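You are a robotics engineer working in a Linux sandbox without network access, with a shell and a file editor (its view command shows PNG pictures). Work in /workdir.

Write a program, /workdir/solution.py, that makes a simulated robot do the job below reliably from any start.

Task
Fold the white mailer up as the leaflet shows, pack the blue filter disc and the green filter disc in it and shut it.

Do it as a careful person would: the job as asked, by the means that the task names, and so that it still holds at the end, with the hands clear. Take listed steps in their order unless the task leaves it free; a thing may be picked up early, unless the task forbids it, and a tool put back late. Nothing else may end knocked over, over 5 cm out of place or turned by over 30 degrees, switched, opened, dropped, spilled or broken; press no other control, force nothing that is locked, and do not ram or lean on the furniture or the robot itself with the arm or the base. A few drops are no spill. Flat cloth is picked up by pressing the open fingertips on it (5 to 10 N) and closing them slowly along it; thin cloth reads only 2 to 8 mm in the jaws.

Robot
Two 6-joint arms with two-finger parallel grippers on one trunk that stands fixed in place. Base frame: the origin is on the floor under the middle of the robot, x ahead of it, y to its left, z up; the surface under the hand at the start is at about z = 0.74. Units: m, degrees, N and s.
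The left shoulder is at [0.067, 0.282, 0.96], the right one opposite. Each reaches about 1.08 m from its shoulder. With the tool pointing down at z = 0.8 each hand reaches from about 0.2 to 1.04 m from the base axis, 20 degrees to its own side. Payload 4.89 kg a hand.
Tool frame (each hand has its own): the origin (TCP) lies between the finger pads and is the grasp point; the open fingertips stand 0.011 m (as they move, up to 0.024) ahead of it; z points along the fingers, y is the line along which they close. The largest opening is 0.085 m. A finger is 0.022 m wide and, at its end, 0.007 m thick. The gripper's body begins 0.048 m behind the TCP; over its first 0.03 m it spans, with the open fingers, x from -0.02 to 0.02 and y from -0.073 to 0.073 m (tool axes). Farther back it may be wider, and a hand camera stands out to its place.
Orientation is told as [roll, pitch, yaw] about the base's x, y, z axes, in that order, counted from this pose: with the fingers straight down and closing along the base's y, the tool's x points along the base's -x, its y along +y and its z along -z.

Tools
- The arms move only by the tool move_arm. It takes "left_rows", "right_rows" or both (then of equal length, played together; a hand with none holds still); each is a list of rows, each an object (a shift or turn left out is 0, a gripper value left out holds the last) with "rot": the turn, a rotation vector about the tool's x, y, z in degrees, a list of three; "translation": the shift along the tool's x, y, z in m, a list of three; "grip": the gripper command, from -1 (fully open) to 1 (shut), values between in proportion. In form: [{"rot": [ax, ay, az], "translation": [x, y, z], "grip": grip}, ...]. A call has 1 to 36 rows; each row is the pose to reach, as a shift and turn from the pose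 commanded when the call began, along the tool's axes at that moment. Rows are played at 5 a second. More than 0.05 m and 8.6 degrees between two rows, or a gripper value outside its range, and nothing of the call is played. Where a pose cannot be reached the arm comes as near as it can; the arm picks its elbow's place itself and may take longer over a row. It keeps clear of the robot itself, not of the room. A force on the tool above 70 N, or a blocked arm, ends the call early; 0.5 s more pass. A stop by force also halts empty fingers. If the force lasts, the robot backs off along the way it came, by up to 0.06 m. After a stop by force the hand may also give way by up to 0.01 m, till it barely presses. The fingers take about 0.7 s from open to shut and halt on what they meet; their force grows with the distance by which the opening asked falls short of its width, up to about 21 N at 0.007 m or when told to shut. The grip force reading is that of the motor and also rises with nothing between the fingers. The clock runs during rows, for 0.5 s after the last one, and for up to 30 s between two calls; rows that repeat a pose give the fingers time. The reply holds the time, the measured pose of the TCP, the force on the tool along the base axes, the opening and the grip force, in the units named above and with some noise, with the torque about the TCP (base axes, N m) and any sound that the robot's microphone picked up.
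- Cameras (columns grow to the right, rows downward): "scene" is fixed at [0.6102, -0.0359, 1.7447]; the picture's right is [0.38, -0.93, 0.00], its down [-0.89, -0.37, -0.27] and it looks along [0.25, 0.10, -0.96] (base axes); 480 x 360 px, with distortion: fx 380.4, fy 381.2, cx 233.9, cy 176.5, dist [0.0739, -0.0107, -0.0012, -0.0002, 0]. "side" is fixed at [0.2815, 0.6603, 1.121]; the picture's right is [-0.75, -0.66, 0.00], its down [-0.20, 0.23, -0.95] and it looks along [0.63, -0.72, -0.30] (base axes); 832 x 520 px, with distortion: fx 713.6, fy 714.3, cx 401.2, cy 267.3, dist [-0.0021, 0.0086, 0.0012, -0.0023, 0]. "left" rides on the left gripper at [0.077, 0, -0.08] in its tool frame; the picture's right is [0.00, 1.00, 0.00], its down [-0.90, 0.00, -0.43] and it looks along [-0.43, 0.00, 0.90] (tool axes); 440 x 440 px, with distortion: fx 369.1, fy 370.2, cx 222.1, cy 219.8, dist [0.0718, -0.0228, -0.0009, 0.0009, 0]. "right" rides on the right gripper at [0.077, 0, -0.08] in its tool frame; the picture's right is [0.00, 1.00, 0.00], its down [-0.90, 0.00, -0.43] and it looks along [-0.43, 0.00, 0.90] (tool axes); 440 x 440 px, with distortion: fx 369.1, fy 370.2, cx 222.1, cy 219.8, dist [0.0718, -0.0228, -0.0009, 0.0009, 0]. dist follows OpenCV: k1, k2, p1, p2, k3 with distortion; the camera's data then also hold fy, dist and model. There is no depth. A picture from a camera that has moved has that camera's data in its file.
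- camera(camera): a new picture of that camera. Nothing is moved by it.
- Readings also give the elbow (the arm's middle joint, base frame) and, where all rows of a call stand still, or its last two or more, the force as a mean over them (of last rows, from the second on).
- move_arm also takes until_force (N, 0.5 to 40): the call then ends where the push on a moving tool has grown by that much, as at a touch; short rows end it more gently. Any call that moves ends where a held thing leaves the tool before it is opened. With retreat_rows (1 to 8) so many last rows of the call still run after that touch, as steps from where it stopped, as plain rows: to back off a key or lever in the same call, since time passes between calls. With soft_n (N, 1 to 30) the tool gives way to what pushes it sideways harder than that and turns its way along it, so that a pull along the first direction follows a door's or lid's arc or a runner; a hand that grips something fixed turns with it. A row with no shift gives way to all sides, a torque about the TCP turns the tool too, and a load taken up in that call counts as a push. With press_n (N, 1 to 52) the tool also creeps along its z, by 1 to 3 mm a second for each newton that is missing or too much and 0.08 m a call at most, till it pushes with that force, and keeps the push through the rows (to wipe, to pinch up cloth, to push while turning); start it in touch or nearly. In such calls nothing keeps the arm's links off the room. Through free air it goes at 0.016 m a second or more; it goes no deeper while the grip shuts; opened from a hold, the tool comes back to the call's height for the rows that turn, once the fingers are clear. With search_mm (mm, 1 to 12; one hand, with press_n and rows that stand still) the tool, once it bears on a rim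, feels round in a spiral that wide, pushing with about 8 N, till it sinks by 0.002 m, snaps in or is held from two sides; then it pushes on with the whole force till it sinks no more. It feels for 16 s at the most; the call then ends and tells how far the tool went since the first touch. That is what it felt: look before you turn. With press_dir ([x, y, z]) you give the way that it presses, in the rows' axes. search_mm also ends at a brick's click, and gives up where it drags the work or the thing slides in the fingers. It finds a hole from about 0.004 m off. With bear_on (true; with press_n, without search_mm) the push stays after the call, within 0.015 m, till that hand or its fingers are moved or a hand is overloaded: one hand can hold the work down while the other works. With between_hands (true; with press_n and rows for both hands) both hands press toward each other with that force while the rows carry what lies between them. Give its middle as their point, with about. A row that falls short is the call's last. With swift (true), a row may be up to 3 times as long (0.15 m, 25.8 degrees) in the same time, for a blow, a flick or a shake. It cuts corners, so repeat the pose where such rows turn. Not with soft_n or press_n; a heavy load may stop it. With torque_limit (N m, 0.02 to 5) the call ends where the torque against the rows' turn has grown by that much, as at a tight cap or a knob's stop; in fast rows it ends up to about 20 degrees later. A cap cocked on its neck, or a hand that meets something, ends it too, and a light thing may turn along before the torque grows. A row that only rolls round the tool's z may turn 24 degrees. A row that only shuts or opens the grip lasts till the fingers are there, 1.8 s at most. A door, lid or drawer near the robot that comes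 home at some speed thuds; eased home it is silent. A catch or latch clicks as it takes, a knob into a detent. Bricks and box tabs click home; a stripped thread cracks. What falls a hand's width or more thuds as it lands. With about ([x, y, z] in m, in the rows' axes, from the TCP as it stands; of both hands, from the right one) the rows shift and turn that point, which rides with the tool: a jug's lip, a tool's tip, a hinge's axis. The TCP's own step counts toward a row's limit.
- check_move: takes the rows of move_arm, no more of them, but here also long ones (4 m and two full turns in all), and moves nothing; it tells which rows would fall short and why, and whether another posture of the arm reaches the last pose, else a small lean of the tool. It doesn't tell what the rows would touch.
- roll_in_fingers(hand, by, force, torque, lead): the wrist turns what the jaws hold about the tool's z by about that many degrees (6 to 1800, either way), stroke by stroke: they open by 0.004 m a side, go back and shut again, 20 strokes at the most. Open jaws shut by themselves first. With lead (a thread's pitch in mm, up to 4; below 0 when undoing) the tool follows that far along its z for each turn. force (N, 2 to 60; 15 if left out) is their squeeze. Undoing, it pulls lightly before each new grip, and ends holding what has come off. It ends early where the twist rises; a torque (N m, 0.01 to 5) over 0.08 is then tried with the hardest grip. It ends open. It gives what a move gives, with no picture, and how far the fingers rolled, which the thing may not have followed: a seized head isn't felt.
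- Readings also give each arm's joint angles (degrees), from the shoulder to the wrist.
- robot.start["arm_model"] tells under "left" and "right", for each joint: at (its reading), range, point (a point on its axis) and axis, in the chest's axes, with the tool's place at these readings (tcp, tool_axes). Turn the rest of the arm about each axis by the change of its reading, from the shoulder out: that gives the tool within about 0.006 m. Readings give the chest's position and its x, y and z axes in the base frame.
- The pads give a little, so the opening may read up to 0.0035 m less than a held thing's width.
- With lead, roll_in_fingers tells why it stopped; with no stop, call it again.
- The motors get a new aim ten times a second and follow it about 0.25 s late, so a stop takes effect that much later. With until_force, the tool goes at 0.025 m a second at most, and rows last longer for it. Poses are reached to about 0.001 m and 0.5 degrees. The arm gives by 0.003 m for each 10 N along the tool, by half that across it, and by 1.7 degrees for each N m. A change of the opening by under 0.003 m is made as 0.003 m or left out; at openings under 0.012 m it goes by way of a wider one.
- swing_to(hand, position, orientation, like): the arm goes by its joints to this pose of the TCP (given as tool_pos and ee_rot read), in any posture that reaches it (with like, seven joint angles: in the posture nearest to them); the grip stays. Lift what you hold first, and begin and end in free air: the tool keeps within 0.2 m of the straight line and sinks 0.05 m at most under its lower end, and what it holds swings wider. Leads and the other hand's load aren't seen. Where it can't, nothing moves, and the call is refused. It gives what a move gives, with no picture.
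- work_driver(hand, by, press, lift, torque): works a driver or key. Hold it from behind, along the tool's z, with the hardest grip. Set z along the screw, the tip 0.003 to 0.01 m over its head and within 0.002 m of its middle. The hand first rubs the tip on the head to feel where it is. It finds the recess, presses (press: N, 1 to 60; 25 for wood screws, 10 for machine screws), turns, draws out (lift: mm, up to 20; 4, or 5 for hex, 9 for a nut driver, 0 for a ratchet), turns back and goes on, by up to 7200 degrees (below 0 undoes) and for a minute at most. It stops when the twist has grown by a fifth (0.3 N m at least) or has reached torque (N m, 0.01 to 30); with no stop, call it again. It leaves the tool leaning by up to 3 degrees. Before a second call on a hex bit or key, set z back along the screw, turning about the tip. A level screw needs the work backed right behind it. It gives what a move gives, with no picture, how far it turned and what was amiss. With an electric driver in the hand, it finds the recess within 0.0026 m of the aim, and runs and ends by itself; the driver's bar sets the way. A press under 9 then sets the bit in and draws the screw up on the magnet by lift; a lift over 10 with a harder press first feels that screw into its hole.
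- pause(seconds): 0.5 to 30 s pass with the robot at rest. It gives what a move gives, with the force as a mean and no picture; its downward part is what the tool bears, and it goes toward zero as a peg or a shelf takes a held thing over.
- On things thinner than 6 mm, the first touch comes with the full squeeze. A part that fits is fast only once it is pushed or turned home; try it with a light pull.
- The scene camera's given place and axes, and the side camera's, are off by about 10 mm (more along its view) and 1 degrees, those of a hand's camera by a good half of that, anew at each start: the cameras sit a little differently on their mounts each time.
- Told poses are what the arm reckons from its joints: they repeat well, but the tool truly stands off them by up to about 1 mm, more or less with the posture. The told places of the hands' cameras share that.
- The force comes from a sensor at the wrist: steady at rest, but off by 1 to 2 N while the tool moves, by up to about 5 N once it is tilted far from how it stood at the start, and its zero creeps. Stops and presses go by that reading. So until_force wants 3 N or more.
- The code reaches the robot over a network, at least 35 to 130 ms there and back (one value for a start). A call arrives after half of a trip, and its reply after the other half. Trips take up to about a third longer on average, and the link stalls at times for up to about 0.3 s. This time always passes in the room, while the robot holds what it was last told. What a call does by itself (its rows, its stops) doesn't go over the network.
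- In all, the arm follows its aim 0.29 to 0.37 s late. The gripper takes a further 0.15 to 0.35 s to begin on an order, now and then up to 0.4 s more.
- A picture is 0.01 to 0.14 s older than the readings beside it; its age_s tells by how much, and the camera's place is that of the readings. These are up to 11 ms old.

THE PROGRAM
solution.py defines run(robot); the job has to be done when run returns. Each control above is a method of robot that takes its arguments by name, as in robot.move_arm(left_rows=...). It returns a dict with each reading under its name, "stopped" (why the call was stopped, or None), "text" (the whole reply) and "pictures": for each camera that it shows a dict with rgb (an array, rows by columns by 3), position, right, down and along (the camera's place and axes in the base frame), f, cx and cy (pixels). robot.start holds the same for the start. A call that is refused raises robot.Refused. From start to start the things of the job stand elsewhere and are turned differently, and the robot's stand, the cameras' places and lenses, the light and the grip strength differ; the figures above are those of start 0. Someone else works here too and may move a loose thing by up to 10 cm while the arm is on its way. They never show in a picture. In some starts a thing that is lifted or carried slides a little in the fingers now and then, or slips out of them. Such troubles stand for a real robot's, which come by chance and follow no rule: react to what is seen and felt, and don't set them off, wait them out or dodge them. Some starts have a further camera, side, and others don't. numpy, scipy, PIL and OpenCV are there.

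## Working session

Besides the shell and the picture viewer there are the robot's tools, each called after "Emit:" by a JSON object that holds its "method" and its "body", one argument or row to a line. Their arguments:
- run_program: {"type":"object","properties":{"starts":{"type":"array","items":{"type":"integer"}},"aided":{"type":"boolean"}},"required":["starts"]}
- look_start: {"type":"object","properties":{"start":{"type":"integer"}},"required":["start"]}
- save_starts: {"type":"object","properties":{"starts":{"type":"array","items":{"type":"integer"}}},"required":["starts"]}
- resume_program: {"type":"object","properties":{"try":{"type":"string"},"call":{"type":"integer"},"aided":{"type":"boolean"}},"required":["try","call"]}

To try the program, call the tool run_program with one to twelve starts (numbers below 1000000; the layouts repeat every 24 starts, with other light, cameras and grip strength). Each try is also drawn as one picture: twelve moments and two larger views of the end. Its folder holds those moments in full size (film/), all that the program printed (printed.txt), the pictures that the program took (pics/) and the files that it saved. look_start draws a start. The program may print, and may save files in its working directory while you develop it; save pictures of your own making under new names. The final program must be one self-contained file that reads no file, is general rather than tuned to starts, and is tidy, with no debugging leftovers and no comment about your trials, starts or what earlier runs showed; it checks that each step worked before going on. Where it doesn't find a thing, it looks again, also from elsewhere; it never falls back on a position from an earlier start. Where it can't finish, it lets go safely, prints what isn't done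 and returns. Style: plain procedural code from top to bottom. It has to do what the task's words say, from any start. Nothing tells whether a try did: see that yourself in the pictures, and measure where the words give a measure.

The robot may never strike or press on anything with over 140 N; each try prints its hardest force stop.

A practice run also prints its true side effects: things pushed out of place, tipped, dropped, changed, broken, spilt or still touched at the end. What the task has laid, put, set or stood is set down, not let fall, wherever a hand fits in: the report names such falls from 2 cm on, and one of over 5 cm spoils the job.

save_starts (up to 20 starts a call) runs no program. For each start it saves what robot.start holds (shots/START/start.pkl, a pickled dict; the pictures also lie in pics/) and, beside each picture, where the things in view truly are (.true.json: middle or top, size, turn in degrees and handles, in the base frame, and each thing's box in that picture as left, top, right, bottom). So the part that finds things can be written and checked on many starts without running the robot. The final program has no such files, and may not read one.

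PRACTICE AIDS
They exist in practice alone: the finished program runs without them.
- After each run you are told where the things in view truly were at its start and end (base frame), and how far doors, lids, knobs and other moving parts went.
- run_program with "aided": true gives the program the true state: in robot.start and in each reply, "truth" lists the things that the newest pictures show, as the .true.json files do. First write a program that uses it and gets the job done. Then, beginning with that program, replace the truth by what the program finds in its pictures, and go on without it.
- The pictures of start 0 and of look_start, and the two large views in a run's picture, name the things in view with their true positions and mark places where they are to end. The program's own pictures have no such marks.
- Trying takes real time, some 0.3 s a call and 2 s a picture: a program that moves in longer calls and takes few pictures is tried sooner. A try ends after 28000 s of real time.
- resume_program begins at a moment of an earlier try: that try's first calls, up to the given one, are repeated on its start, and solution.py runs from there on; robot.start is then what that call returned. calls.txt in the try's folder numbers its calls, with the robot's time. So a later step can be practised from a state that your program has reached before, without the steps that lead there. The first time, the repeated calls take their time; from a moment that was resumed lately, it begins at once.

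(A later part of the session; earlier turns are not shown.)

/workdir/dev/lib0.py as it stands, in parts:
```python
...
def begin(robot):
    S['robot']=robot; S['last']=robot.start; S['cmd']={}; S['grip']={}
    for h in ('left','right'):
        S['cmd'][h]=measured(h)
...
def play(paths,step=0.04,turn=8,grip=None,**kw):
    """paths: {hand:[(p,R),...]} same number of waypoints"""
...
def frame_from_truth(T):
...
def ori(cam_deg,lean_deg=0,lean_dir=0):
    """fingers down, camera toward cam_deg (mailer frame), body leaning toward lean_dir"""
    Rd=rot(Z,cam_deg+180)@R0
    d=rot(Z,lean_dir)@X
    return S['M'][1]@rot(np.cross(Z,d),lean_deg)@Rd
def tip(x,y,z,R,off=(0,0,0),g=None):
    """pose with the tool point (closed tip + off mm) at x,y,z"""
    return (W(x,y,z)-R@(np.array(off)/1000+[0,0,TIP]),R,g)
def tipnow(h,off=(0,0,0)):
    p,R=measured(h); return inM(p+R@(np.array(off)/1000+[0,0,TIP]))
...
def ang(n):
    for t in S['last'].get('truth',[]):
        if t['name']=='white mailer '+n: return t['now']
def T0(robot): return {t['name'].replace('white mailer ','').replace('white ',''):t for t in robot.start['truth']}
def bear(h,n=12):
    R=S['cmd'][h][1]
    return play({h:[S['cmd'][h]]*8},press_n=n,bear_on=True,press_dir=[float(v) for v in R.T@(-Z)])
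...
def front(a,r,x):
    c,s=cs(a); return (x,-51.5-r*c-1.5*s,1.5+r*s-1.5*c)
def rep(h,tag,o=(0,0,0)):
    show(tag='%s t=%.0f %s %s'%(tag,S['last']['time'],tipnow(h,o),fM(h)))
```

```bash
cd /workdir; python3 - <<'E'
import json,pickle,numpy as np
for s in range(24):
    T=json.load(open(f'shots/{s}/pics/000_scene.true.json')) if False else None
import glob
print(glob.glob('shots/0/**',recursive=True))
st=pickle.load(open('shots/0/start.pkl','rb')); print(st.keys()); print(st['pictures']['left'].keys()); print(json.dumps(st['arm_model'],default=lambda a:np.array(a).tolist())[:2500])
E
cat runs/013_start4/printed.txt | tail -20; tail -5 runs/013_start4/calls.txt
```

```text
['shots/0/', 'shots/0/start.pkl', 'shots/0/pics', 'shots/0/pics/000_scene.png', 'shots/0/pics/000_left.json', 'shots/0/pics/000_left.png', 'shots/0/pics/000_side.true.json', 'shots/0/pics/000_scene.json', 'shots/0/pics/000_scene.true.json', 'shots/0/pics/000_right.true.json', 'shots/0/pics/000_right.png', 'shots/0/pics/000_left.true.json', 'shots/0/pics/000_side.json', 'shots/0/pics/000_right.json', 'shots/0/pics/000_side.png']
dict_keys(['stopped', 'text', 'time', 'left_tool_pos', 'left_ee_rot', 'left_wrist_force', 'left_wrist_torque', 'left_gripper_width', 'left_grasp_force', 'left_joint angles', 'left_elbow', 'right_tool_pos', 'right_ee_rot', 'right_wrist_force', 'right_wrist_torque', 'right_gripper_width', 'right_grasp_force', 'right_joint angles', 'right_elbow', 'chest position', 'chest axes', 'pictures', 'arm_model'])
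dict_keys(['position', 'right', 'down', 'along', 'f', 'cx', 'cy', 'fy', 'dist', 'model', 'age_s', 'rgb'])
{"left": {"at": [-2.98, 14.33, 0.0, 89.33, 103.61, 89.91, -2.95], "range": [[-170.0, 170.0], [-95.0, 112.0], [0.0, 0.0], [2.0, 164.0], [-66.0, 273.0], [-170.0, 170.0], [-175.0, 175.0]], "point": [[0.06, 0.42, 0.0], [0.0672, 0.2822, 0.0], [0.0672, 0.2822, 0.0], [0.1654, 0.4185, 0.4118], [0.5458, 0.4383, 0.3191], [0.5524, 0.3115, 0.3191], [0.6522, 0.3165, 0.219]], "axis": [[0.0, 0.0, -1.0], [-0.0521, 0.9986, 0.0], [0.0, 0.0, 0.0], [-0.0521, 0.9986, 0.0], [0.0521, -0.9986, 0.0], [0.9986, 0.0521, -0.0009], [0.0008, 0.0017, 1.0]], "slides": [false, false, false, false, false, false, false], "tcp": [0.6521, 0.3163, 0.077], "tool_axes": [[-1.0, -0.0005, 0.0008], [-0.0005, 1.0, -0.0017], [-0.0008, -0.0017, -1.0]]}, "right": {"at": [-0.82, 11.96, 0.0, 89.87, 101.84, 90.0, -0.82], "range": [[-170.0, 170.0], [-95.0, 112.0], [0.0, 0.0], [2.0, 164.0], [-66.0, 273.0], [-170.0, 170.0], [-175.0, 175.0]], "point": [[0.06, -0.42, 0.0], [0.062, -0.282, 0.0], [0.062, -0.282, 0.0], [0.1482, -0.4143, 0.4158], [0.5318, -0.4197, 0.3354], [0.5336, -0.2927, 0.3354], [0.6336, -0.2942, 0.2354]], "axis": [[0.0, 0.0, 1.0], [0.0143, 0.9999, 0.0], [0.0, 0.0, 0.0], [0.0143, 0.9999, 0.0], [-0.0143, -0.9999, 0.0], [-0.9999, 0.0143, -0.0002], [0.0002, 0.0, -1.0]], "slides": [false, false, false, false, false, false, false], "tcp": [0.6337, -0.2942, 0.0934], "tool_axes": [[-1.0, 0.0, -0.0002], [0.0, 1.0, 0.0], [0.0002, 0.0, -1.0]]}}
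resume | ([0.733, 0.006, 0.741], -87.0, 0) BW=0 FW=67 LBE=0 LFE=-0 LLW=-0 LOW=0 L=-0 RBE=0 RFE=-0 RLW=-0 ROW=0 RWT=-0
128 0 [-50.2 -20.8  43.9] [-1.5 -1.2  1.3] [-1.5 -1.2  1.3] 126.5   back [-0.8  1.3  0.1] 69.7
128 0 [-49.8 -21.2  43.9] [-0.  -0.4  1.9] [-0.  -0.4  1.9] 124.7   back [-0.9  0.8  0.2] 70.7
128 10 [-50.  -20.9  43.9] [-1.3 -0.4  2.1] [-0.7 -0.4  2.2] 124.7   back [-0.3  1.2  0.2] 72.2
128 30 [-50.4 -21.2  44.2] [ 0.7 -0.8  1.7] [-0.1 -0.5  2. ] 124.0   back [-0.4  1.1  0.1] 72.2
140 0 [-50.  -12.4  37.5] [ 0.4 -2.9  3.5] [ 0.4 -2.9  3.5] 135.0   back [-0.6  1.   0.4] 76.1
150 0 [-49.8  -7.3  32.2] [ 0.3 -5.1  8.6] [ 0.3 -5.1  8.6] 142.4   back [-0.1  1.3  0.5] 80.4
160 0 [-49.3  -2.   27.8] [ 1.  -1.8 14.6] [ 1.  -1.8 14.6] 147.3   back [-0.5  1.   0.4] 83.9
170 0 [-49.2   1.2  18.6] [ 1.1 -1.7 13.1] [ 1.1 -1.7 13.1] 158.7   back [-0.   1.1  0.6] 88.7
   SHORT left 0.009 0.4
175 0 [-48.9  -0.1  16.5] [-1.7 -7.3 19.6] [-1.7 -7.3 19.6] 160.8   SHORT left 0.0086 0.3
   back [-0.6  1.2  0.2] 92.5
   SHORT left 0.0113 0.6
178 0 [-49.7   0.5  16.2] [-0.5 -8.  23.2] [-0.5 -8.  23.2] 161.2   SHORT left 0.0102 0.7
   back [-0.7  1.   0.7] 94.5
   SHORT left 0.011 0.6
178 20 [-49.3   0.5  15.6] [ -2.7 -10.   22.7] [-2.4 -7.4 23.2] 161.3   SHORT left 0.01 0.2
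   back [-0.5  0.8  0.6] 96.4
 | ([0.742, 0.009, 0.741], -93.0, 0) BW=0 FW=96 LBE=0 LFE=-45 LOW=0 L=-0 RBE=0 RFE=-45 RIW=-0 RLW=-0 ROW=0 RWT=-0
57 194.3 s move_arm
58 214.9 s pause
59 219.4 s move_arm
60 250.0 s pause
61 250.1 s camera
```

```bash
cd /workdir; ls runs/014_start22/pics; cat runs/014_start22/printed.txt | tail -12; python3 - <<'E'
import cv2
im=cv2.imread('runs/014_start22/pics/017_side.png')
a=cv2.resize(im[20:320,150:420],None,fx=3,fy=3,interpolation=cv2.INTER_CUBIC)
b=cv2.resize(im[180:480,440:760],None,fx=3,fy=3,interpolation=cv2.INTER_CUBIC)
import numpy as np
m=np.hstack([a,b]).astype(float); m=255*(m/255)**0.6
cv2.imwrite('pics/a.png',m.astype(np.uint8))
E
```

```text
000_left.json
000_left.png
000_right.json
000_right.png
000_scene.json
000_scene.png
000_side.json
000_side.png
005_side.json
005_side.png
017_side.json
017_side.png
   NOTE ['left hand out of reach, approached as far as the arm can: row 19 (row 19: joint 3 at its end (1 is at the shoulder); short by 0.009 m and 3.0 degrees)']
   SHORT left 0.0088 3.1
hold t=8 [ -0.4 -20.9  12. ] [-0.4 -1.8 24.6] | ([0.713, -0.091, 0.741], -78.0, 0) BW=-0 FW=0 LBE=0 LFE=0 LLW=-0 LOW=0 LWT=-0 L=-0 RFE=0 ROW=0 RWT=-0 TF=-0
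touch t=12 [-93.1 200.4   0.5] [-0.3  1.6  0. ] | ([0.713, -0.091, 0.741], -78.0, 0) BW=0 FW=0 LBE=0 LFE=0 LLW=0 LOW=0 LWT=-0 L=-0 RFE=0 ROW=0 RWT=-0 TF=-0
push t=13 [-93.1 200.3  -0. ] [-0.9  8.2  0.6] | ([0.713, -0.091, 0.741], -78.0, 0) BW=-0 FW=0 LBE=0 LFE=0 LLW=-0 LOW=0 LWT=-0 L=-0 RFE=0 ROW=0 RWT=-0 TF=0
10 t=15 [-93.5 198.   24.7] [-1.6  6.1 -0.1] | ([0.713, -0.091, 0.741], -78.0, 0) BW=6 FW=0 LBE=0 LFE=0 LLW=4 LOW=0 LWT=-0 L=5 RFE=0 ROW=0 RWT=-0 TF=0
20 t=17 [-93.2 190.7  50.2] [-2.1  5.5 -0.2] | ([0.713, -0.091, 0.741], -78.0, 0) BW=12 FW=0 LBE=0 LFE=0 LLW=7 LOW=0 LWT=-0 L=11 RFE=0 ROW=0 RWT=-0 TF=0
30 t=19 [-92.  178.3  72.3] [0.5 0.5 0. ] | ([0.713, -0.091, 0.741], -78.0, 0) BW=1 FW=0 LBE=0 LFE=0 LLW=0 LOW=0 LWT=-0 L=-1 RFE=0 ROW=0 RWT=-0 TF=0
40 t=22 [-92.5 164.1  92.7] [ 0.1  0.3 -0.3] | ([0.713, -0.091, 0.741], -78.0, 0) BW=1 FW=0 LBE=0 LFE=0 LLW=0 LOW=0 LWT=-0 L=-1 RBE=0 RFE=0 ROW=0 RWT=-0
50 t=24 [-92.7 146.2 110.1] [ 0.1  0.2 -0.1] | ([0.713, -0.091, 0.741], -78.0, 0) BW=1 FW=0 LBE=0 LFE=0 LLW=0 LOW=0 LWT=-0 L=-1 RBE=0 RFE=0 ROW=0 RWT=-0
```

View /workdir/pics/a.png

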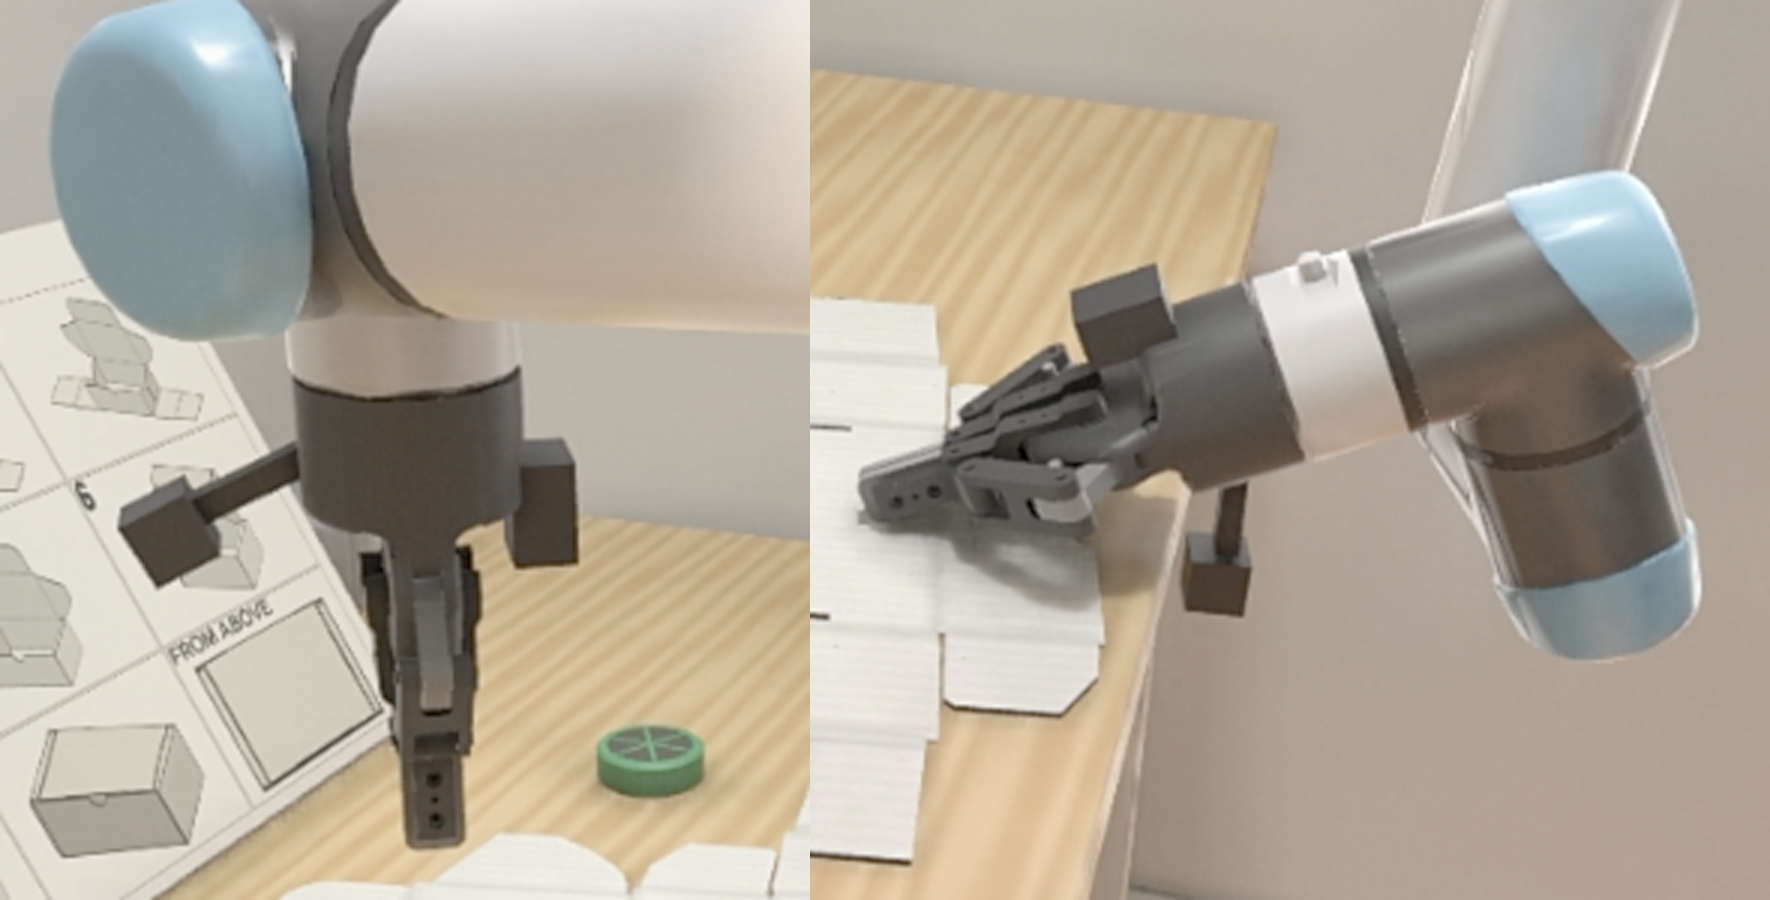

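```bash
mkdir -p /workdir/dev && cd /workdir/dev && cat > sim.py <<'E'
"""Rough local replica of the mailer job (floating grippers), same call style as the robot."""
import numpy as np, mujoco, cv2
from scipy.spatial import ConvexHull
from scipy.spatial.transform import Rotation as Rot
R0=np.diag([-1.,1,-1]); TZ=0.74
def rect(x0,x1,y0,y1): return [(x0,y0),(x1,y0),(x1,y1),(x0,y1)]
def mx(p,s): return [(s*x,y) for x,y in p]
EAR=[(80,54),(122,54),(126,58),(126,95.5),(101,109.5),(80,111)]
WING=[(72,116),(80,117),(100,126),(112,140),(125.5,158),(125.5,187),(72,207)]
PAN={'base':(None,None,None,rect(-83.2,83.2,-51.5,51.5),0),
 'front wall':('base',(0,-51.5),(-1,0,0),rect(-80,80,-113,-51.5),160),
 'back wall':('base',(0,51.5),(1,0,0),rect(-80,80,51.5,114.5),160),
 'lid':('back wall',(0,114.5),(1,0,0),rect(-72,72,114.5,214.1),144),
 'tuck flap':('lid',(0,214.1),(1,0,0),[(-67,214.1),(67,214.1),(67,250),(62,263),(48,270),(-48,270),(-62,263),(-67,250)],134)}
for n,s in (('left',-1),('right',1)):
    PAN[n+' front ear']=('front wall',(80*s,-83),(0,-s,0),[(s*x,-y) for x,y in EAR],57)
    PAN[n+' back ear']=('back wall',(80*s,83),(0,-s,0),mx(EAR,s),57)
    PAN[n+' outer wall']=('base',(83.2*s,0),(0,-s,0),mx(rect(83.2,146.3,-52.5,52.5),s),103)
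    PAN[n+' wall top']=(n+' outer wall',(146.3*s,0),(0,-s,0),mx(rect(146.3,153,-48.3,48.3),s),97)
    PAN[n+' inner wall']=(n+' wall top',(153*s,0),(0,-s,0),mx([(153,-48.3),(211.5,-45.2),(211.5,45.2),(153,48.3)],s),97)
    PAN[n+' lid wing']=('lid',(72*s,162),(0,-s,0),mx(WING,s),91)
def vs(P): return ' '.join('%.5f'%(v/1000) for p in P for v in p)
def build(o,yaw,edge,discs,mu_pad,mu_tab,mu_card):
    assets=[]
    def mesh(name,P): assets.append(f'<mesh name="{name}" vertex="{vs(P)}"/>'); return name
    def panel(n):
        par,h,ax,poly,w=PAN[n]; h=h or (0,0); ph=(PAN[par][1] or (0,0)) if par else (0,0)
        k=n.replace(' ','_'); mesh(k,[(x-h[0],y-h[1],z) for x,y in poly for z in (-1.5,1.5)])
        g=f'<geom class="card" name="{k}" type="mesh" mesh="{k}"/>'
        if 'inner' in n:
            s=np.sign(h[0]); g+=f'<geom class="card" name="{k}_tab" type="box" pos="{s*.0597} 0 0" size=".0013 .0095 .0015"/>'
        kids=''.join(panel(c) for c in PAN if PAN[c][0]==n)
        if par is None:
            q=Rot.from_euler('z',yaw,degrees=True).as_quat()
            return f'<body name="base" pos="{o[0]} {o[1]} {TZ+.0015}" quat="{q[3]} 0 0 {q[2]}"><joint name="free" type="free" armature="0.002" damping="0.0005"/>{g}{kids}</body>'
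        return f'<body name="{k}" pos="{(h[0]-ph[0])/1000} {(h[1]-ph[1])/1000} 0"><joint name="{k}" axis="{ax[0]} {ax[1]} {ax[2]}" range="-160 160" armature="0.0002" damping="{w*5e-5}" stiffness="0.3"/>{g}{kids}</body>'
    hands=acts=eqs=''
    pad=[(x,y,z) for x in (-11,11) for y,z in ((0,0),(0,37.5),(3.5,37.5),(5.3,37),(6.5,35.8),(7,34),(7.5,0))]
    for s,sn in ((1,'a'),(-1,'b')):
        mesh('pad'+sn,[(x,s*(y-7.5),z+7) for x,y,z in pad])
        mesh('fol'+sn,[(x,s*y,z) for x in (-13.5,13.5) for y,z in ((-5,-4),(-5,7),(0.5,13),(4,13),(22,-3),(22,-10),(16,-11))])
        mesh('inn'+sn,[(x,s*y,z) for x in (-19.5,19.5) for y,z in ((-4,3),(4,-3),(41,41),(33,47))])
        mesh('drv'+sn,[(x,s*y,z) for x in (-11,11) for y,z in ((0,-5),(0,5),(36,-8),(37,1))])
        mesh('cpl'+sn,[(x,s*y,z) for x in (-6,6) for y,z in ((26,-5),(37,-5),(42.5,43),(33,45))])
    for i,h in enumerate(('left','right')):
        c=f'class="hand" contype="{2<<i}" conaffinity="{1|(4>>i)}"'; f=''
        for s,sn in ((1,'a'),(-1,'b')):
            J=f'axis="{s} 0 0" armature="0.01" damping="0.2"'
            f+=f'''<body pos="0 {s*.0306} -.0835" gravcomp="1"><joint name="{h}d{sn}" {J}/><geom {c} name="{h}drv{sn}" type="mesh" mesh="drv{sn}"/><geom {c} name="{h}cpl{sn}" type="mesh" mesh="cpl{sn}"/></body>
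            <body pos="0 {s*.0132} -.0775" gravcomp="1"><joint name="{h}i{sn}" {J}/><geom {c} name="{h}inn{sn}" type="mesh" mesh="inn{sn}"/>
            <body pos="0 {s*.037} .044" gravcomp="1"><joint name="{h}f{sn}" {J}/><geom {c} name="{h}fol{sn}" type="mesh" mesh="fol{sn}"/><geom {c} name="{h}pad{sn}" type="mesh" mesh="pad{sn}" friction="{mu_pad}"/></body></body>'''
            E='solref="0.002 1" solimp="0.999 0.9999 0.001"'
            eqs+=f'<joint joint1="{h}d{sn}" joint2="{h}i{sn}" {E}/><joint joint1="{h}f{sn}" joint2="{h}i{sn}" polycoef="0 -1 0 0 0" {E}/>'
        eqs+=f'<joint joint1="{h}ib" joint2="{h}ia" {E}/>'
        hands+=f'''<body name="{h}T" mocap="true"><site name="{h}T"/></body><body name="{h}" gravcomp="1" pos=".6 {.3-.6*i} 1.05" quat="0 0 1 0"><joint name="{h}" type="free"/><site name="{h}"/>
        <inertial pos="0 0 0" mass="1.5" diaginertia=".008 .008 .008"/>
        <geom {c} name="{h}palm" type="box" pos="0 0 -.078" size=".015 .038 .013"/><geom {c} name="{h}body" type="cylinder" pos="0 0 -.116" size=".0375 .026"/>
        <geom {c} name="{h}wrist" type="cylinder" pos="0 0 -.22" size=".041 .08"/><geom {c} name="{h}cam" type="box" pos=".083 0 -.088" euler="0 -25 0" size=".014 .014 .014"/>
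        <geom {c} name="{h}stalk" type="capsule" fromto=".035 0 -.125 .078 0 -.1" size=".005"/><geom {c} name="{h}box" type="box" pos="-.047 0 -.09" size=".011 .016 .02"/>{f}</body>'''
        for k,(kp,kv) in enumerate([(5000,150),(5000,150),(2500,110),(33,1),(33,1),(33,1)]):
            g=' '.join('1' if j==k else '0' for j in range(6)); acts+=f'<position site="{h}" refsite="{h}T" gear="{g}" kp="{kp}" kv="{kv}"/>'
        acts+=f'<position joint="{h}ia" kp="36" forcerange="-2.4 2.4"/>'
    ds=''.join(f'<body name="disc{i}" pos="{p[0]} {p[1]} {TZ+.009}"><joint type="free" armature="0.00002"/><geom name="disc{i}" type="cylinder" size=".0275 .009" mass=".02" friction=".4"/></body>' for i,p in enumerate(discs))
    blank=panel('base')
    return f'''<mujoco><option timestep="0.001" integrator="implicitfast" cone="elliptic" impratio="10"/>
    <default><geom solref="0.003 1" solimp="0.99 0.999 0.0005"/><default class="card"><geom density="160" friction="{mu_card}"/></default><default class="hand"><geom mass=".02" friction=".5" priority="2"/></default></default>
    <asset>{''.join(assets)}</asset><worldbody><geom name="table" type="box" pos="{edge+.4} 0 {TZ-.02}" size=".4 .8 .02" friction="{mu_tab}" priority="1"/>{blank}{hands}{ds}</worldbody>
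    <equality>{eqs}</equality><actuator>{acts}</actuator></mujoco>'''
def alpha(w): return np.arctan2(37,44)-np.arcsin(np.clip((w*500-5.7)/57.49,-1,1))
class Robot:
    class Refused(Exception): pass
    def __init__(s,o=(.69,.05),yaw=-90,edge=.62,discs=((.8,.36),(.8,-.33)),mu_pad=.7,mu_tab=.45,mu_card=.4,keep=1.0,stiff=1.0,lock=True):
        s.m=m=mujoco.MjModel.from_xml_string(build(o,yaw,edge,discs,mu_pad,mu_tab,mu_card)); s.d=d=mujoco.MjData(m); s.edge=edge
        m.dof_armature[:3]=0.2
        s.names=[n for n in PAN if n!='base']; s.j=np.array([m.joint(n.replace(' ','_')).id for n in s.names]); s.qa=m.jnt_qposadr[s.j]
        s.My=np.array([PAN[n][4] for n in s.names])*1e-3*stiff; s.deep=np.zeros(len(s.j)); s.rest=np.zeros(len(s.j)); s.keep=keep; s.lock=lock; s.locked={}
        s.cmd={}; s.w={}; s.wt={}; s.bear={}; s.frames=[]; s.every=None; s.tnext=0; s.view=(-60,30); s.fmax=0; s.hits={}
        mujoco.mj_forward(m,d)
        for h in ('left','right'): s.cmd[h]=(d.body(h).xpos.copy(),R0.copy()); s.w[h]=s.wt[h]=.0852; s.aim(h,*s.cmd[h])
        s.hull={}
        for g in range(m.ngeom):
            t=m.geom_type[g]; z=m.geom_size[g]
            if t==7: k=m.geom_dataid[g]; V=m.mesh_vert[m.mesh_vertadr[k]:m.mesh_vertadr[k]+m.mesh_vertnum[k]].astype(float)
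            elif t==6: V=np.array([(a,b,c) for a in(-1,1) for b in(-1,1) for c in(-1,1)])*z
            else: V=np.array([(z[0]*np.cos(a),z[0]*np.sin(a),c*z[1]) for a in np.arange(14)*np.pi/7 for c in(-1,1)])
            H=ConvexHull(V); F={}
            for tri,e in zip(H.simplices,H.equations): F.setdefault(tuple(np.round(e[:3],2)+0),set()).update(tri)
            s.hull[g]=(V,[(np.array(n),list(i)) for n,i in F.items()])
        s.step(.1); s.start=s.reply(None)
    def aim(s,h,p,R):
        i=s.m.body(h+'T').mocapid[0]; s.d.mocap_pos[i]=p; q=np.zeros(4); mujoco.mju_mat2Quat(q,R.ravel()); s.d.mocap_quat[i]=q
    def angles(s): return dict(zip(s.names,np.degrees(s.d.qpos[s.qa])))
    def step(s,T):
        m,d=s.m,s.d
        for _ in range(max(1,int(round(T/.01)))):
            for i,h in enumerate(('left','right')):
                s.w[h]+=np.clip(s.wt[h]-s.w[h],-.0012,.0012); d.ctrl[7*i+6]=alpha(s.w[h] if s.w[h]>1e-4 else -.006)
            q=d.qpos[s.qa]; s.deep=np.maximum(s.deep,abs(q)); e=np.maximum(.244,.148+.39*s.deep)/s.keep
            s.rest=np.clip(s.rest,q-e,q+e); k=s.My/e; rest=s.rest.copy()
            for side in ('left','right'):
                ix=[s.names.index(side+n) for n in (' outer wall',' wall top',' inner wall')]
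                if s.lock and side not in s.locked and abs(q[ix[0]]-1.571)<.2:
                    b=d.body('base'); t=b.xmat.reshape(3,3).T@(d.geom(side+'_inner_wall_tab').xpos-b.xpos)
                    if abs(t[0])>.0745 and t[2]<.008: s.locked[side]=d.time
                if side in s.locked: k[ix]=3; rest[ix]=1.571
            m.jnt_stiffness[s.j]=k; m.qpos_spring[s.qa]=rest
            mujoco.mj_step(m,d,nstep=10)
            if s.every and d.time>=s.tnext: s.tnext=d.time+s.every; s.snap()
    def force(s,h):
        i=7*(h=='right'); return -s.d.site(h+'T').xmat.reshape(3,3)@s.d.actuator_force[i:i+3]
    def contacts(s):
        out={}; f=np.zeros(6)
        for i in range(s.d.ncon):
            c=s.d.contact[i]; mujoco.mj_contactForce(s.m,s.d,i,f); k=tuple(s.m.geom(g).name for g in (c.geom1,c.geom2))
            if f[0]>.02: out[k]=out.get(k,0)+f[0]
        return out
    def note(s):
        for k,f in s.contacts().items():
            odd=[n for n in k if n.startswith(('left','right')) and '_' not in n and 'pad' not in n]
            if odd or (('table' in k) and any('pad' in n for n in k) and f>8): s.hits[k]=max(s.hits.get(k,0),round(f,1))
    def truth(s):
        b=s.d.body('base'); M=b.xmat.reshape(3,3)
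        T=[dict(name='white mailer',centre=list(np.round(b.xpos,4)),yaw=round(np.degrees(np.arctan2(M[1,0],M[0,0])),1),tilt=round(np.degrees(np.arccos(min(1,M[2,2])))))]
        for n,a in s.angles().items(): T.append(dict(name='white mailer '+n,now=a,pivot=s.d.body(n.replace(' ','_')).xpos.copy()))
        for i,n in enumerate(('blue','green')): T.append(dict(name=n+' filter disc',centre=s.d.body(f'disc{i}').xpos.copy()))
        return T
    def reply(s,stopped):
        r={'stopped':stopped,'text':'','time':s.d.time,'truth':s.truth(),'pictures':{}}
        for h in ('left','right'):
            b=s.d.body(h); r[h+'_tool_pos']=b.xpos.copy(); r[h+'_ee_rot']=Rot.from_matrix(b.xmat.reshape(3,3)@R0.T).as_euler('xyz',degrees=True)
            r[h+'_wrist_force']=s.force(h); r[h+'_gripper_width']=(57.49*np.sin(np.arctan2(37,44)-s.d.joint(h+'ia').qpos[0])+5.7)/500
        return r
    def camera(s,camera): return s.reply(None)
    def pause(s,seconds): s.step(min(seconds,1)); return s.reply(None)
    def move_arm(s,left_rows=None,right_rows=None,until_force=None,press_n=None,bear_on=None,press_dir=None,**kw):
        rows={h:r for h,r in (('left',left_rows),('right',right_rows)) if r}; n=len(next(iter(rows.values())))
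        base={h:s.cmd[h] for h in rows}; f0={h:s.force(h) for h in rows}; creep={h:0 for h in rows}; stopped=None
        for i in range(n):
            seg={}; T=.2
            for h in rows:
                r=rows[h][i]; p0,Ra=base[h]; p=p0+Ra@np.array(r.get('translation',[0,0,0])); R=Ra@Rot.from_rotvec(r.get('rot',[0,0,0]),degrees=True).as_matrix()
                a,A=s.cmd[h]; rv=Rot.from_matrix(A.T@R).as_rotvec(); seg[h]=(a,A,p-a,rv)
                if np.linalg.norm(p-a)>.0501 or np.linalg.norm(rv)>np.radians(8.61): raise s.Refused('row too long')
                if 'grip' in r:
                    w=(1-r['grip'])/2*.0852
                    if np.linalg.norm(p-a)<1e-6 and np.linalg.norm(rv)<1e-6: T=max(T,abs(w-s.w[h])/.12)
                    s.wt[h]=w
                if until_force: T=max(T,np.linalg.norm(p-a)/.025)
            K=int(np.ceil(T/.02))
            for k in range(1,K+1):
                for h,(a,A,dp,rv) in seg.items():
                    s.cmd[h]=(a+dp*k/K,A@Rot.from_rotvec(rv*k/K).as_matrix()); u=0
                    if press_n:
                        u=base[h][1]@np.array(press_dir or [0,0,1]); creep[h]+=np.clip((press_n+s.force(h)@u)*.002,-.016,.016)*.02
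                    s.aim(h,s.cmd[h][0]+u*creep[h],s.cmd[h][1])
                s.step(.02)
                for h,(a,A,dp,rv) in seg.items():
                    F=s.force(h); s.fmax=max(s.fmax,np.linalg.norm(F))
                    if np.linalg.norm(F)>70 or (until_force and np.linalg.norm(dp)>0 and i+k>8 and -(F-f0[h])@dp/np.linalg.norm(dp)>until_force+ (3 if i==0 else 0)): stopped='force'
                if stopped: break
            s.note()
            if stopped: break
        s.step(.3)
        for h in rows:
            if stopped or press_n: s.cmd[h]=(s.d.body(h).xpos.copy(),s.d.body(h).xmat.reshape(3,3).copy())
        return s.reply(stopped)
    def draw(s,az,el,size=(400,330),scale=900,at=None):
        m,d=s.m,s.d; b=d.body('base'); at=b.xpos+[.02,0,.07] if at is None else at
        a,e=np.radians(az+180),np.radians(el); back=np.array([np.cos(a)*np.cos(e),np.sin(a)*np.cos(e),np.sin(e)]); right=np.array([-np.sin(a),np.cos(a),0]); C=np.array([right,-np.cross(back,right),back])
        im=np.full((size[1],size[0],3),255,np.uint8); zb=np.full(size[::-1],-1e9,np.float32); ids=np.zeros(size[::-1],np.int32); c=0
        for g,(V,F) in s.hull.items():
            G=d.geom_xmat[g].reshape(3,3); P=((V@G.T+d.geom_xpos[g]-at)@C.T)*scale+[size[0]/2,size[1]/2,0]; nm=m.geom(g).name
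            col=np.array((130,180,220) if nm=='table' else (200,120,40) if nm=='disc0' else (60,160,60) if nm=='disc1' else (170,230,170) if 'ear' in nm else (230,200,170) if 'wing' in nm else (170,190,250) if 'inner_w' in nm else (245,245,245) if ('_' in nm or nm in('base','lid')) else (150,90,90) if nm.startswith('left') else (90,90,150))
            for n,ix in F:
                N=C@G@n
                if N[2]<.02: continue
                Q=P[ix]; x0,y0=np.maximum(np.floor(Q[:,:2].min(0)).astype(int),0); x1,y1=np.minimum(np.ceil(Q[:,:2].max(0)).astype(int)+1,size)
                if x1<=x0 or y1<=y0: continue
                mk=np.zeros((y1-y0,x1-x0),np.uint8); cv2.fillConvexPoly(mk,cv2.convexHull(np.round((Q[:,:2]-[x0,y0])*8).astype(np.int32)),1,shift=3)
                z=np.clip(Q[0,2]-(N[0]*(np.arange(x0,x1)-Q[0,0])[None]+N[1]*(np.arange(y0,y1)-Q[0,1])[:,None])/N[2],Q[:,2].min(),Q[:,2].max()); k=(mk>0)&(z>zb[y0:y1,x0:x1]); c+=1
                zb[y0:y1,x0:x1][k]=z[k]; ids[y0:y1,x0:x1][k]=g+1; im[y0:y1,x0:x1][k]=col*(.68+.32*(N@[.35,-.55,.76]))
        im[1:,1:][(ids[1:,1:]!=ids[:-1,1:])|(ids[1:,1:]!=ids[1:,:-1])]//=2
        return im
    def snap(s,tag='',view=None):
        im=s.draw(*(view or s.view)); cv2.putText(im,'%.1f %s'%(s.d.time,tag),(3,14),0,.45,(0,0,220),1); s.frames.append(im)
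    def film(s,path='/workdir/pics/a.png',cols=4,n=12):
        F=s.frames
        if len(F)>n: F=[F[int(round(i))] for i in np.linspace(0,len(F)-1,n)]
        F=F+[F[0]*0+255]*(-len(F)%cols); cv2.imwrite(path,np.vstack([np.hstack(F[i:i+cols]) for i in range(0,len(F),cols)]))
    def preset(s,**ang):
        for n,a in ang.items():
            i=s.names.index(n.replace('_',' ')); s.d.qpos[s.qa[i]]=s.rest[i]=np.radians(a); s.deep[i]=(np.radians(abs(a))+.148)/.61 if a else 0
        s.step(.3); s.start=s.reply(None)
E
cat > t1.py <<'E'
import time; from sim import Robot
exec(open('lib0.py').read())
t=time.time(); rb=Robot(); begin(rb); frame_from_truth(T0(rb))
o=(-11,0,0); Rr=ori(90,25,90); Rl=ori(-90)
play({'right':[tip(20,20,60,Rr,(11,0,0),g=1)],'left':[tip(-50,-120,40,Rl,o,g=1)]})
play({'right':[tip(20,20,4,Rr,(11,0,0),g=1)],'left':[tip(-50,-120,0,Rl,o,g=1)]})
bear('right',25); rep('right','hold'); rb.snap()
r=play({'left':[tip(-50,-105,0,Rl,o)]},step=0.001,until_force=3); x0,y0,_=tipnow('left',o); rep('left','touch',o)
r0=-y0-51.5-1.2
for a0 in (0,10,20,30,40):
    play({'left':[tip(*front(a,r0,-50),Rl,o) for a in range(a0,a0+11,2)]}); rep('left',a0+10,o); rb.snap()
rb.film(); print(rb.d.time,time.time()-t,rb.hits)
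E
python3 t1.py 2>&1 | cut -c1-220
```

```text
   NOTE ['']
   NOTE ['']
   NOTE ['']
hold t=8 [20.  10.3  7.6] [ 0.  -6.6 25. ] | ([np.float64(0.69), np.float64(0.05), np.float64(0.7416)], np.float64(-90.0), 0) BW=0 FW=-0 LBE=-0 LFE=-0 LIW=0 LLW=-0 LOW=-0 LWT=-0 L=-0 RBE=0 RFE=-0 RIW=-0 RLW=-0 ROW=0 RWT=
touch t=9 [ -50.  -112.8    0. ] [-0.  -3.3  0.1] | ([np.float64(0.6901), np.float64(0.05), np.float64(0.7416)], np.float64(-90.0), 0) BW=0 FW=-0 LBE=-0 LFE=-0 LIW=-0 LLW=-0 LOW=0 LWT=-0 L=-0 RBE=0 RFE=-0 RIW=-0 RLW=-0 R
   NOTE ['']
10 t=11 [ -50.2 -111.9   10. ] [-0.8 -4.2 -1.2] | ([np.float64(0.6904), np.float64(0.05), np.float64(0.7416)], np.float64(-90.1), 0) BW=0 FW=9 LBE=-0 LFE=-0 LIW=-0 LLW=-0 LOW=-0 LWT=0 L=-0 RBE=0 RFE=-0 RIW=-0 RLW=-0 ROW=
   NOTE ['']
20 t=12 [ -50.  -108.5   20.6] [ 0. -0.  0.] | ([np.float64(0.6906), np.float64(0.0501), np.float64(0.7416)], np.float64(-90.2), 0) BW=0 FW=-0 LBE=-0 LFE=-0 LIW=-0 LLW=-0 LOW=0 LWT=-0 L=-0 RBE=0 RFE=-0 RIW=-0 RLW=-0 ROW=
   NOTE ['']
30 t=14 [ -50.  -104.3   30.3] [ 0. -0.  0.] | ([np.float64(0.6906), np.float64(0.0501), np.float64(0.7416)], np.float64(-90.2), 0) BW=0 FW=-0 LBE=-0 LFE=-0 LIW=-0 LLW=-0 LOW=-0 LWT=-0 L=-0 RBE=0 RFE=-0 RIW=-0 RLW=-0 ROW
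   NOTE ['']
40 t=15 [-50.  -98.5  39. ] [ 0. -0.  0.] | ([np.float64(0.6906), np.float64(0.0501), np.float64(0.7416)], np.float64(-90.2), 0) BW=0 FW=-0 LBE=-0 LFE=-0 LIW=-0 LLW=-0 LOW=0 LWT=-0 L=-0 RBE=0 RFE=-0 RIW=-0 RLW=-0 ROW=0 R
   NOTE ['']
50 t=17 [-50.  -91.3  46.6] [-0. -0.  0.] | ([np.float64(0.6906), np.float64(0.0501), np.float64(0.7416)], np.float64(-90.2), 0) BW=0 FW=-0 LBE=-0 LFE=-0 LIW=-0 LLW=-0 LOW=0 LWT=-0 L=-0 RBE=0 RFE=-0 RIW=-0 RLW=-0 ROW=0 R
16.97999999999777 4.271859407424927 {}
```

```bash
cd /workdir/dev && cat > lib1.py <<'E'
import numpy as np, cv2
from scipy.spatial.transform import Rotation as Rot
np.set_printoptions(precision=1,suppress=True,linewidth=200)
R0 = np.diag([-1.0, 1.0, -1.0])
S = {}
TIP=24.0
L,Rr='left','right'
def rpy(r,p,y): return Rot.from_euler('xyz',[r,p,y],degrees=True).as_matrix()@R0
def rot(axis,deg):
    a=np.array(axis,float); return Rot.from_rotvec(a/np.linalg.norm(a)*deg,degrees=True).as_matrix()
X,Y,Z=np.eye(3)
def begin(robot):
    S['robot']=robot; S['last']=robot.start; S['cmd']={}; S['gap']={}
    for h in ('left','right'):
        S['cmd'][h]=measured(h); S['gap'][h]=1000*robot.start[h+'_gripper_width']
def measured(h):
    r=S['last']; return np.array(r[h+'_tool_pos'],float), rpy(*r[h+'_ee_rot'])
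def force(h): return np.array(S['last'][h+'_wrist_force'])
def play(paths,step=40,turn=8.4,**kw):
    hs=list(paths); n=max(len(paths[h]) for h in hs); dense={h:[] for h in hs}; prev={h:S['cmd'][h] for h in hs}
    for i in range(n):
        k=1; dd={}
        for h in hs:
            p,R,g=paths[h][min(i,len(paths[h])-1)]; p0,Ra=prev[h]
            rv=Rot.from_matrix(Ra.T@R).as_rotvec(degrees=True); d=np.array(p)-p0; dd[h]=(d,rv,g)
            k=max(k,int(np.ceil(max(np.linalg.norm(d)*1000/step,np.linalg.norm(rv)/turn)-1e-6)))
        for h in hs:
            p0,Ra=prev[h]; d,rv,g=dd[h]
            for j in range(1,k+1): dense[h].append((p0+d*j/k,Ra@Rot.from_rotvec(rv*j/k,degrees=True).as_matrix(),g))
            prev[h]=dense[h][-1][:2]
    N=len(dense[hs[0]])
    for a in range(0,N,36):
        args={}
        for h in hs:
            p0,Ra=S['cmd'][h]; rows=[]
            for p,R,g in dense[h][a:a+36]:
                row={'rot':[float(v) for v in Rot.from_matrix(Ra.T@R).as_rotvec(degrees=True)],'translation':[float(v) for v in Ra.T@(p-p0)]}
                if g is not None: row['grip']=float(np.clip(1-g/42.5,-1,1)); S['gap'][h]=g
                rows.append(row)
            args[h+'_rows']=rows
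        r=S['robot'].move_arm(**args,**kw); S['last']=r
        extra=[l for l in r['text'].split('\n') if l and not l.startswith(('time','left_','right_','chest','left joints','right joints'))]
        if extra and not (r['stopped'] and 'until_force' in kw): print('   NOTE',extra)
        bad=False
        for h in hs:
            want=dense[h][a:a+36][-1][:2]; got=measured(h)
            e=np.linalg.norm(want[0]-got[0]); ea=np.degrees(Rot.from_matrix(want[1].T@got[1]).magnitude())
            if r['stopped'] or 'press_n' in kw or 'out of reach' in r['text'] or e>0.02 or ea>6:
                if not r['stopped'] and 'press_n' not in kw: print('   SHORT',h,round(e,4),round(ea,1)); bad=True
                S['cmd'][h]=got
            else: S['cmd'][h]=want
        if r['stopped'] or bad: return r
    return r
def go(h,*poses,**kw): return play({h:list(poses)},**kw)
def TT(r=None): return {t['name'].replace('white mailer ','').replace('white ',''):t for t in (r or S['last']).get('truth',[])}
def truth(cam='scene'):
    r=S['robot'].camera(camera=cam); S['last']=r; return TT(r)
def short(n): return ''.join(w[0] for w in n.split()).upper()
def show(T=None,tag=''):
    T=T or TT(); m=T.get('mailer')
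    print(tag,'|',('%s %.1f %d'%(inM(m['centre']),m['yaw'],m['tilt'])) if m else None,' '.join('%s=%.0f'%(short(n),t['now']) for n,t in sorted(T.items()) if 'now' in t and abs(t['now'])>1.5))
def frame_from_truth(T):
    m=T['mailer']; a=np.radians(m['yaw']); c=np.array(m['centre'])
    ref={'left outer wall':(-83.2,0),'right outer wall':(83.2,0),'front wall':(0,-51.5),'back wall':(0,51.5)}
    A=[(0,0)];B=[c[:2]]
    if all(abs(t['now'])<3 for t in T.values() if 'now' in t):
        ref.update({'left inner wall':(-153,0),'right inner wall':(153,0),'left wall top':(-146.3,0),'right wall top':(146.3,0),'lid':(0,114.5),'tuck flap':(0,214.1)})
    for n,v in ref.items():
        if n in T: A.append(v); B.append(T[n]['pivot'][:2])
    A=np.array(A)/1000;B=np.array(B)
    if len(A)>3:
        a0=A-A.mean(0); b0=B-B.mean(0)
        a=np.arctan2((a0[:,0]*b0[:,1]-a0[:,1]*b0[:,0]).sum(),(a0*b0).sum())
    R=rot(Z,np.degrees(a)); o=(B-A@R[:2,:2].T).mean(0)
    S['M']=(np.array([o[0],o[1],0.74]),R)
def W(x,y,z):
    o,R=S['M']; return o+R@np.array([x,y,z])/1000
def inM(p):
    o,R=S['M']; return np.round(R.T@(np.array(p)-o)*1000,1)
def ori(cam_deg,lean_deg=0,lean_dir=0):
    """fingers down, camera toward cam_deg (mailer frame), body leaning toward lean_dir"""
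    Rd=rot(Z,cam_deg+180)@R0
    d=rot(Z,lean_dir)@X
    return S['M'][1]@rot(np.cross(Z,d),lean_deg)@Rd
def ahead(g): return np.sqrt(57.5**2-(g/2-5.7)**2)-33.0
def tip(p,R,g=0,off=(0,0,0)):
    """pose with the middle of the fingertips (+ off, tool axes, mm) at p; g = gap in mm"""
    return (W(*p)-R@(np.array(off,float)+[0,0,ahead(g)])/1000,R,g)
def tipnow(h,off=(0,0,0)):
    p,R=measured(h); return inM(p+R@(np.array(off,float)+[0,0,ahead(S['gap'][h])])/1000)
def fM(h): return np.round(S['M'][1].T@force(h),1)
def here(h,g=None): return S['cmd'][h]+(g,)
def rel(h,d,g=None): return (S['cmd'][h][0]+S['M'][1]@np.array(d)/1000,S['cmd'][h][1],g)
def ang(n): return TT().get(n,{}).get('now')
def bear(h,n=25,rows=8):
    return go(h,*[here(h)]*rows,press_n=n,bear_on=True,press_dir=[float(v) for v in S['cmd'][h][1].T@(-Z)])
def cs(a): a=np.radians(a); return np.cos(a),np.sin(a)
def back(a,r,x,t=1.5):
    c,s=cs(a); return (x,51.5+r*c+t*s,1.5+r*s-t*c)
def front(a,r,x,t=1.5):
    c,s=cs(a); return (x,-51.5-r*c-t*s,1.5+r*s-t*c)
def rep(h,tag,o=(0,0,0)):
    show(tag='%s t=%.0f %s %s'%(tag,S['last']['time'],tipnow(h,o),fM(h)))
    rb=S['robot']
    if hasattr(rb,'snap'):
        rb.snap(str(tag))
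        if rb.hits: print('      hits',{'/'.join(k):float(v) for k,v in rb.hits.items()}); rb.hits={}
E
cat > t2.py <<'E'
import sys; from sim import Robot
exec(open('lib1.py').read())
def back_wall():
    Rh=ori(-90,65,-90); o=(-11,0,0); R=ori(110)
    play({Rr:[tip((-10,-20,60),Rh,0,(11,0,0)),tip((-10,-20,4),Rh,0,(11,0,0))],L:[tip((-88,210,50),R,0,o),tip((-88,210,5),R,0,o)]})
    bear(Rr,25); rep(Rr,'hold')
    go(L,*[tip((-88,210,0),R,0,o)]*2)
    go(L,tip((-83,196,0),R,0,o),step=1,until_force=3); x0,y0,_=tipnow(L,o); rep(L,'touch',o)
    r0=y0-51.5
    for a0 in (0,10,20,30,40):
        go(L,*[tip(back(a,r0-1.2-a*0.10,x0+0.5),R,0,o) for a in range(a0,a0+11,2)]); rep(L,a0+10,o)
    go(L,rel(L,(-5,20,10))); rep(L,'off',o)
for mu in (0.5,0.8):
    rb=Robot(mu_pad=mu,o=(.675,.08)); rb.view=(-80,15); begin(rb); frame_from_truth(TT()); back_wall()
rb.film()
E
python3 t2.py 2>&1 | cut -c1-220
```

```text
hold t=7 [-10.  -15.7  12.9] [-0.   3.9 25. ] | [0.  0.  1.6] -90.0 0 
touch t=10 [-85.2 202.   -0. ] [-1.1  2.9  0. ] | [ 0.  -0.1  1.6] -90.0 0 
10 t=11 [-85.2 199.5  26. ] [-2.5  7.9  0.8] | [ 0.  -0.2  1.6] -90.0 0 BW=6 L=7
20 t=13 [-85.2 192.   51. ] [-2.6  7.3  1.6] | [ 0.  -0.3  1.6] -90.0 0 BW=11 LLW=3 L=15
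30 t=14 [-84.7 178.9  73.4] [0. 0. 0.] | [ 0.1 -0.4  1.6] -90.0 0 L=5
40 t=16 [-84.7 163.8  93.7] [0. 0. 0.] | [ 0.1 -0.4  1.6] -90.0 0 L=5
50 t=17 [-84.7 145.4 111.1] [0. 0. 0.] | [ 0.  -0.4  1.6] -90.0 0 L=5
off t=18 [-89.7 165.4 121.1] [ 0. -0.  0.] | [ 0.  -0.4  1.6] -90.0 0 L=5
hold t=7 [-10.  -15.7  12.9] [-0.   3.9 25. ] | [0.  0.  1.6] -90.0 0 
touch t=10 [-85.2 202.   -0. ] [-1.1  2.9  0. ] | [ 0.  -0.1  1.6] -90.0 0 
10 t=11 [-85.2 199.5  26. ] [-2.5  7.9  0.8] | [ 0.  -0.2  1.6] -90.0 0 BW=6 L=7
20 t=13 [-85.2 192.   51. ] [-2.6  7.3  1.6] | [ 0.  -0.3  1.6] -90.0 0 BW=11 LLW=3 L=15
30 t=14 [-84.7 178.9  73.4] [-0.  0.  0.] | [ 0.1 -0.4  1.6] -90.0 0 L=6
40 t=16 [-84.7 163.8  93.7] [0. 0. 0.] | [ 0.1 -0.4  1.6] -90.0 0 L=6
50 t=17 [-84.7 145.4 111.1] [0. 0. 0.] | [ 0.1 -0.4  1.6] -90.0 0 L=6
off t=18 [-89.7 165.4 121.1] [ 0. -0.  0.] | [ 0.  -0.4  1.6] -90.0 0 L=6
```

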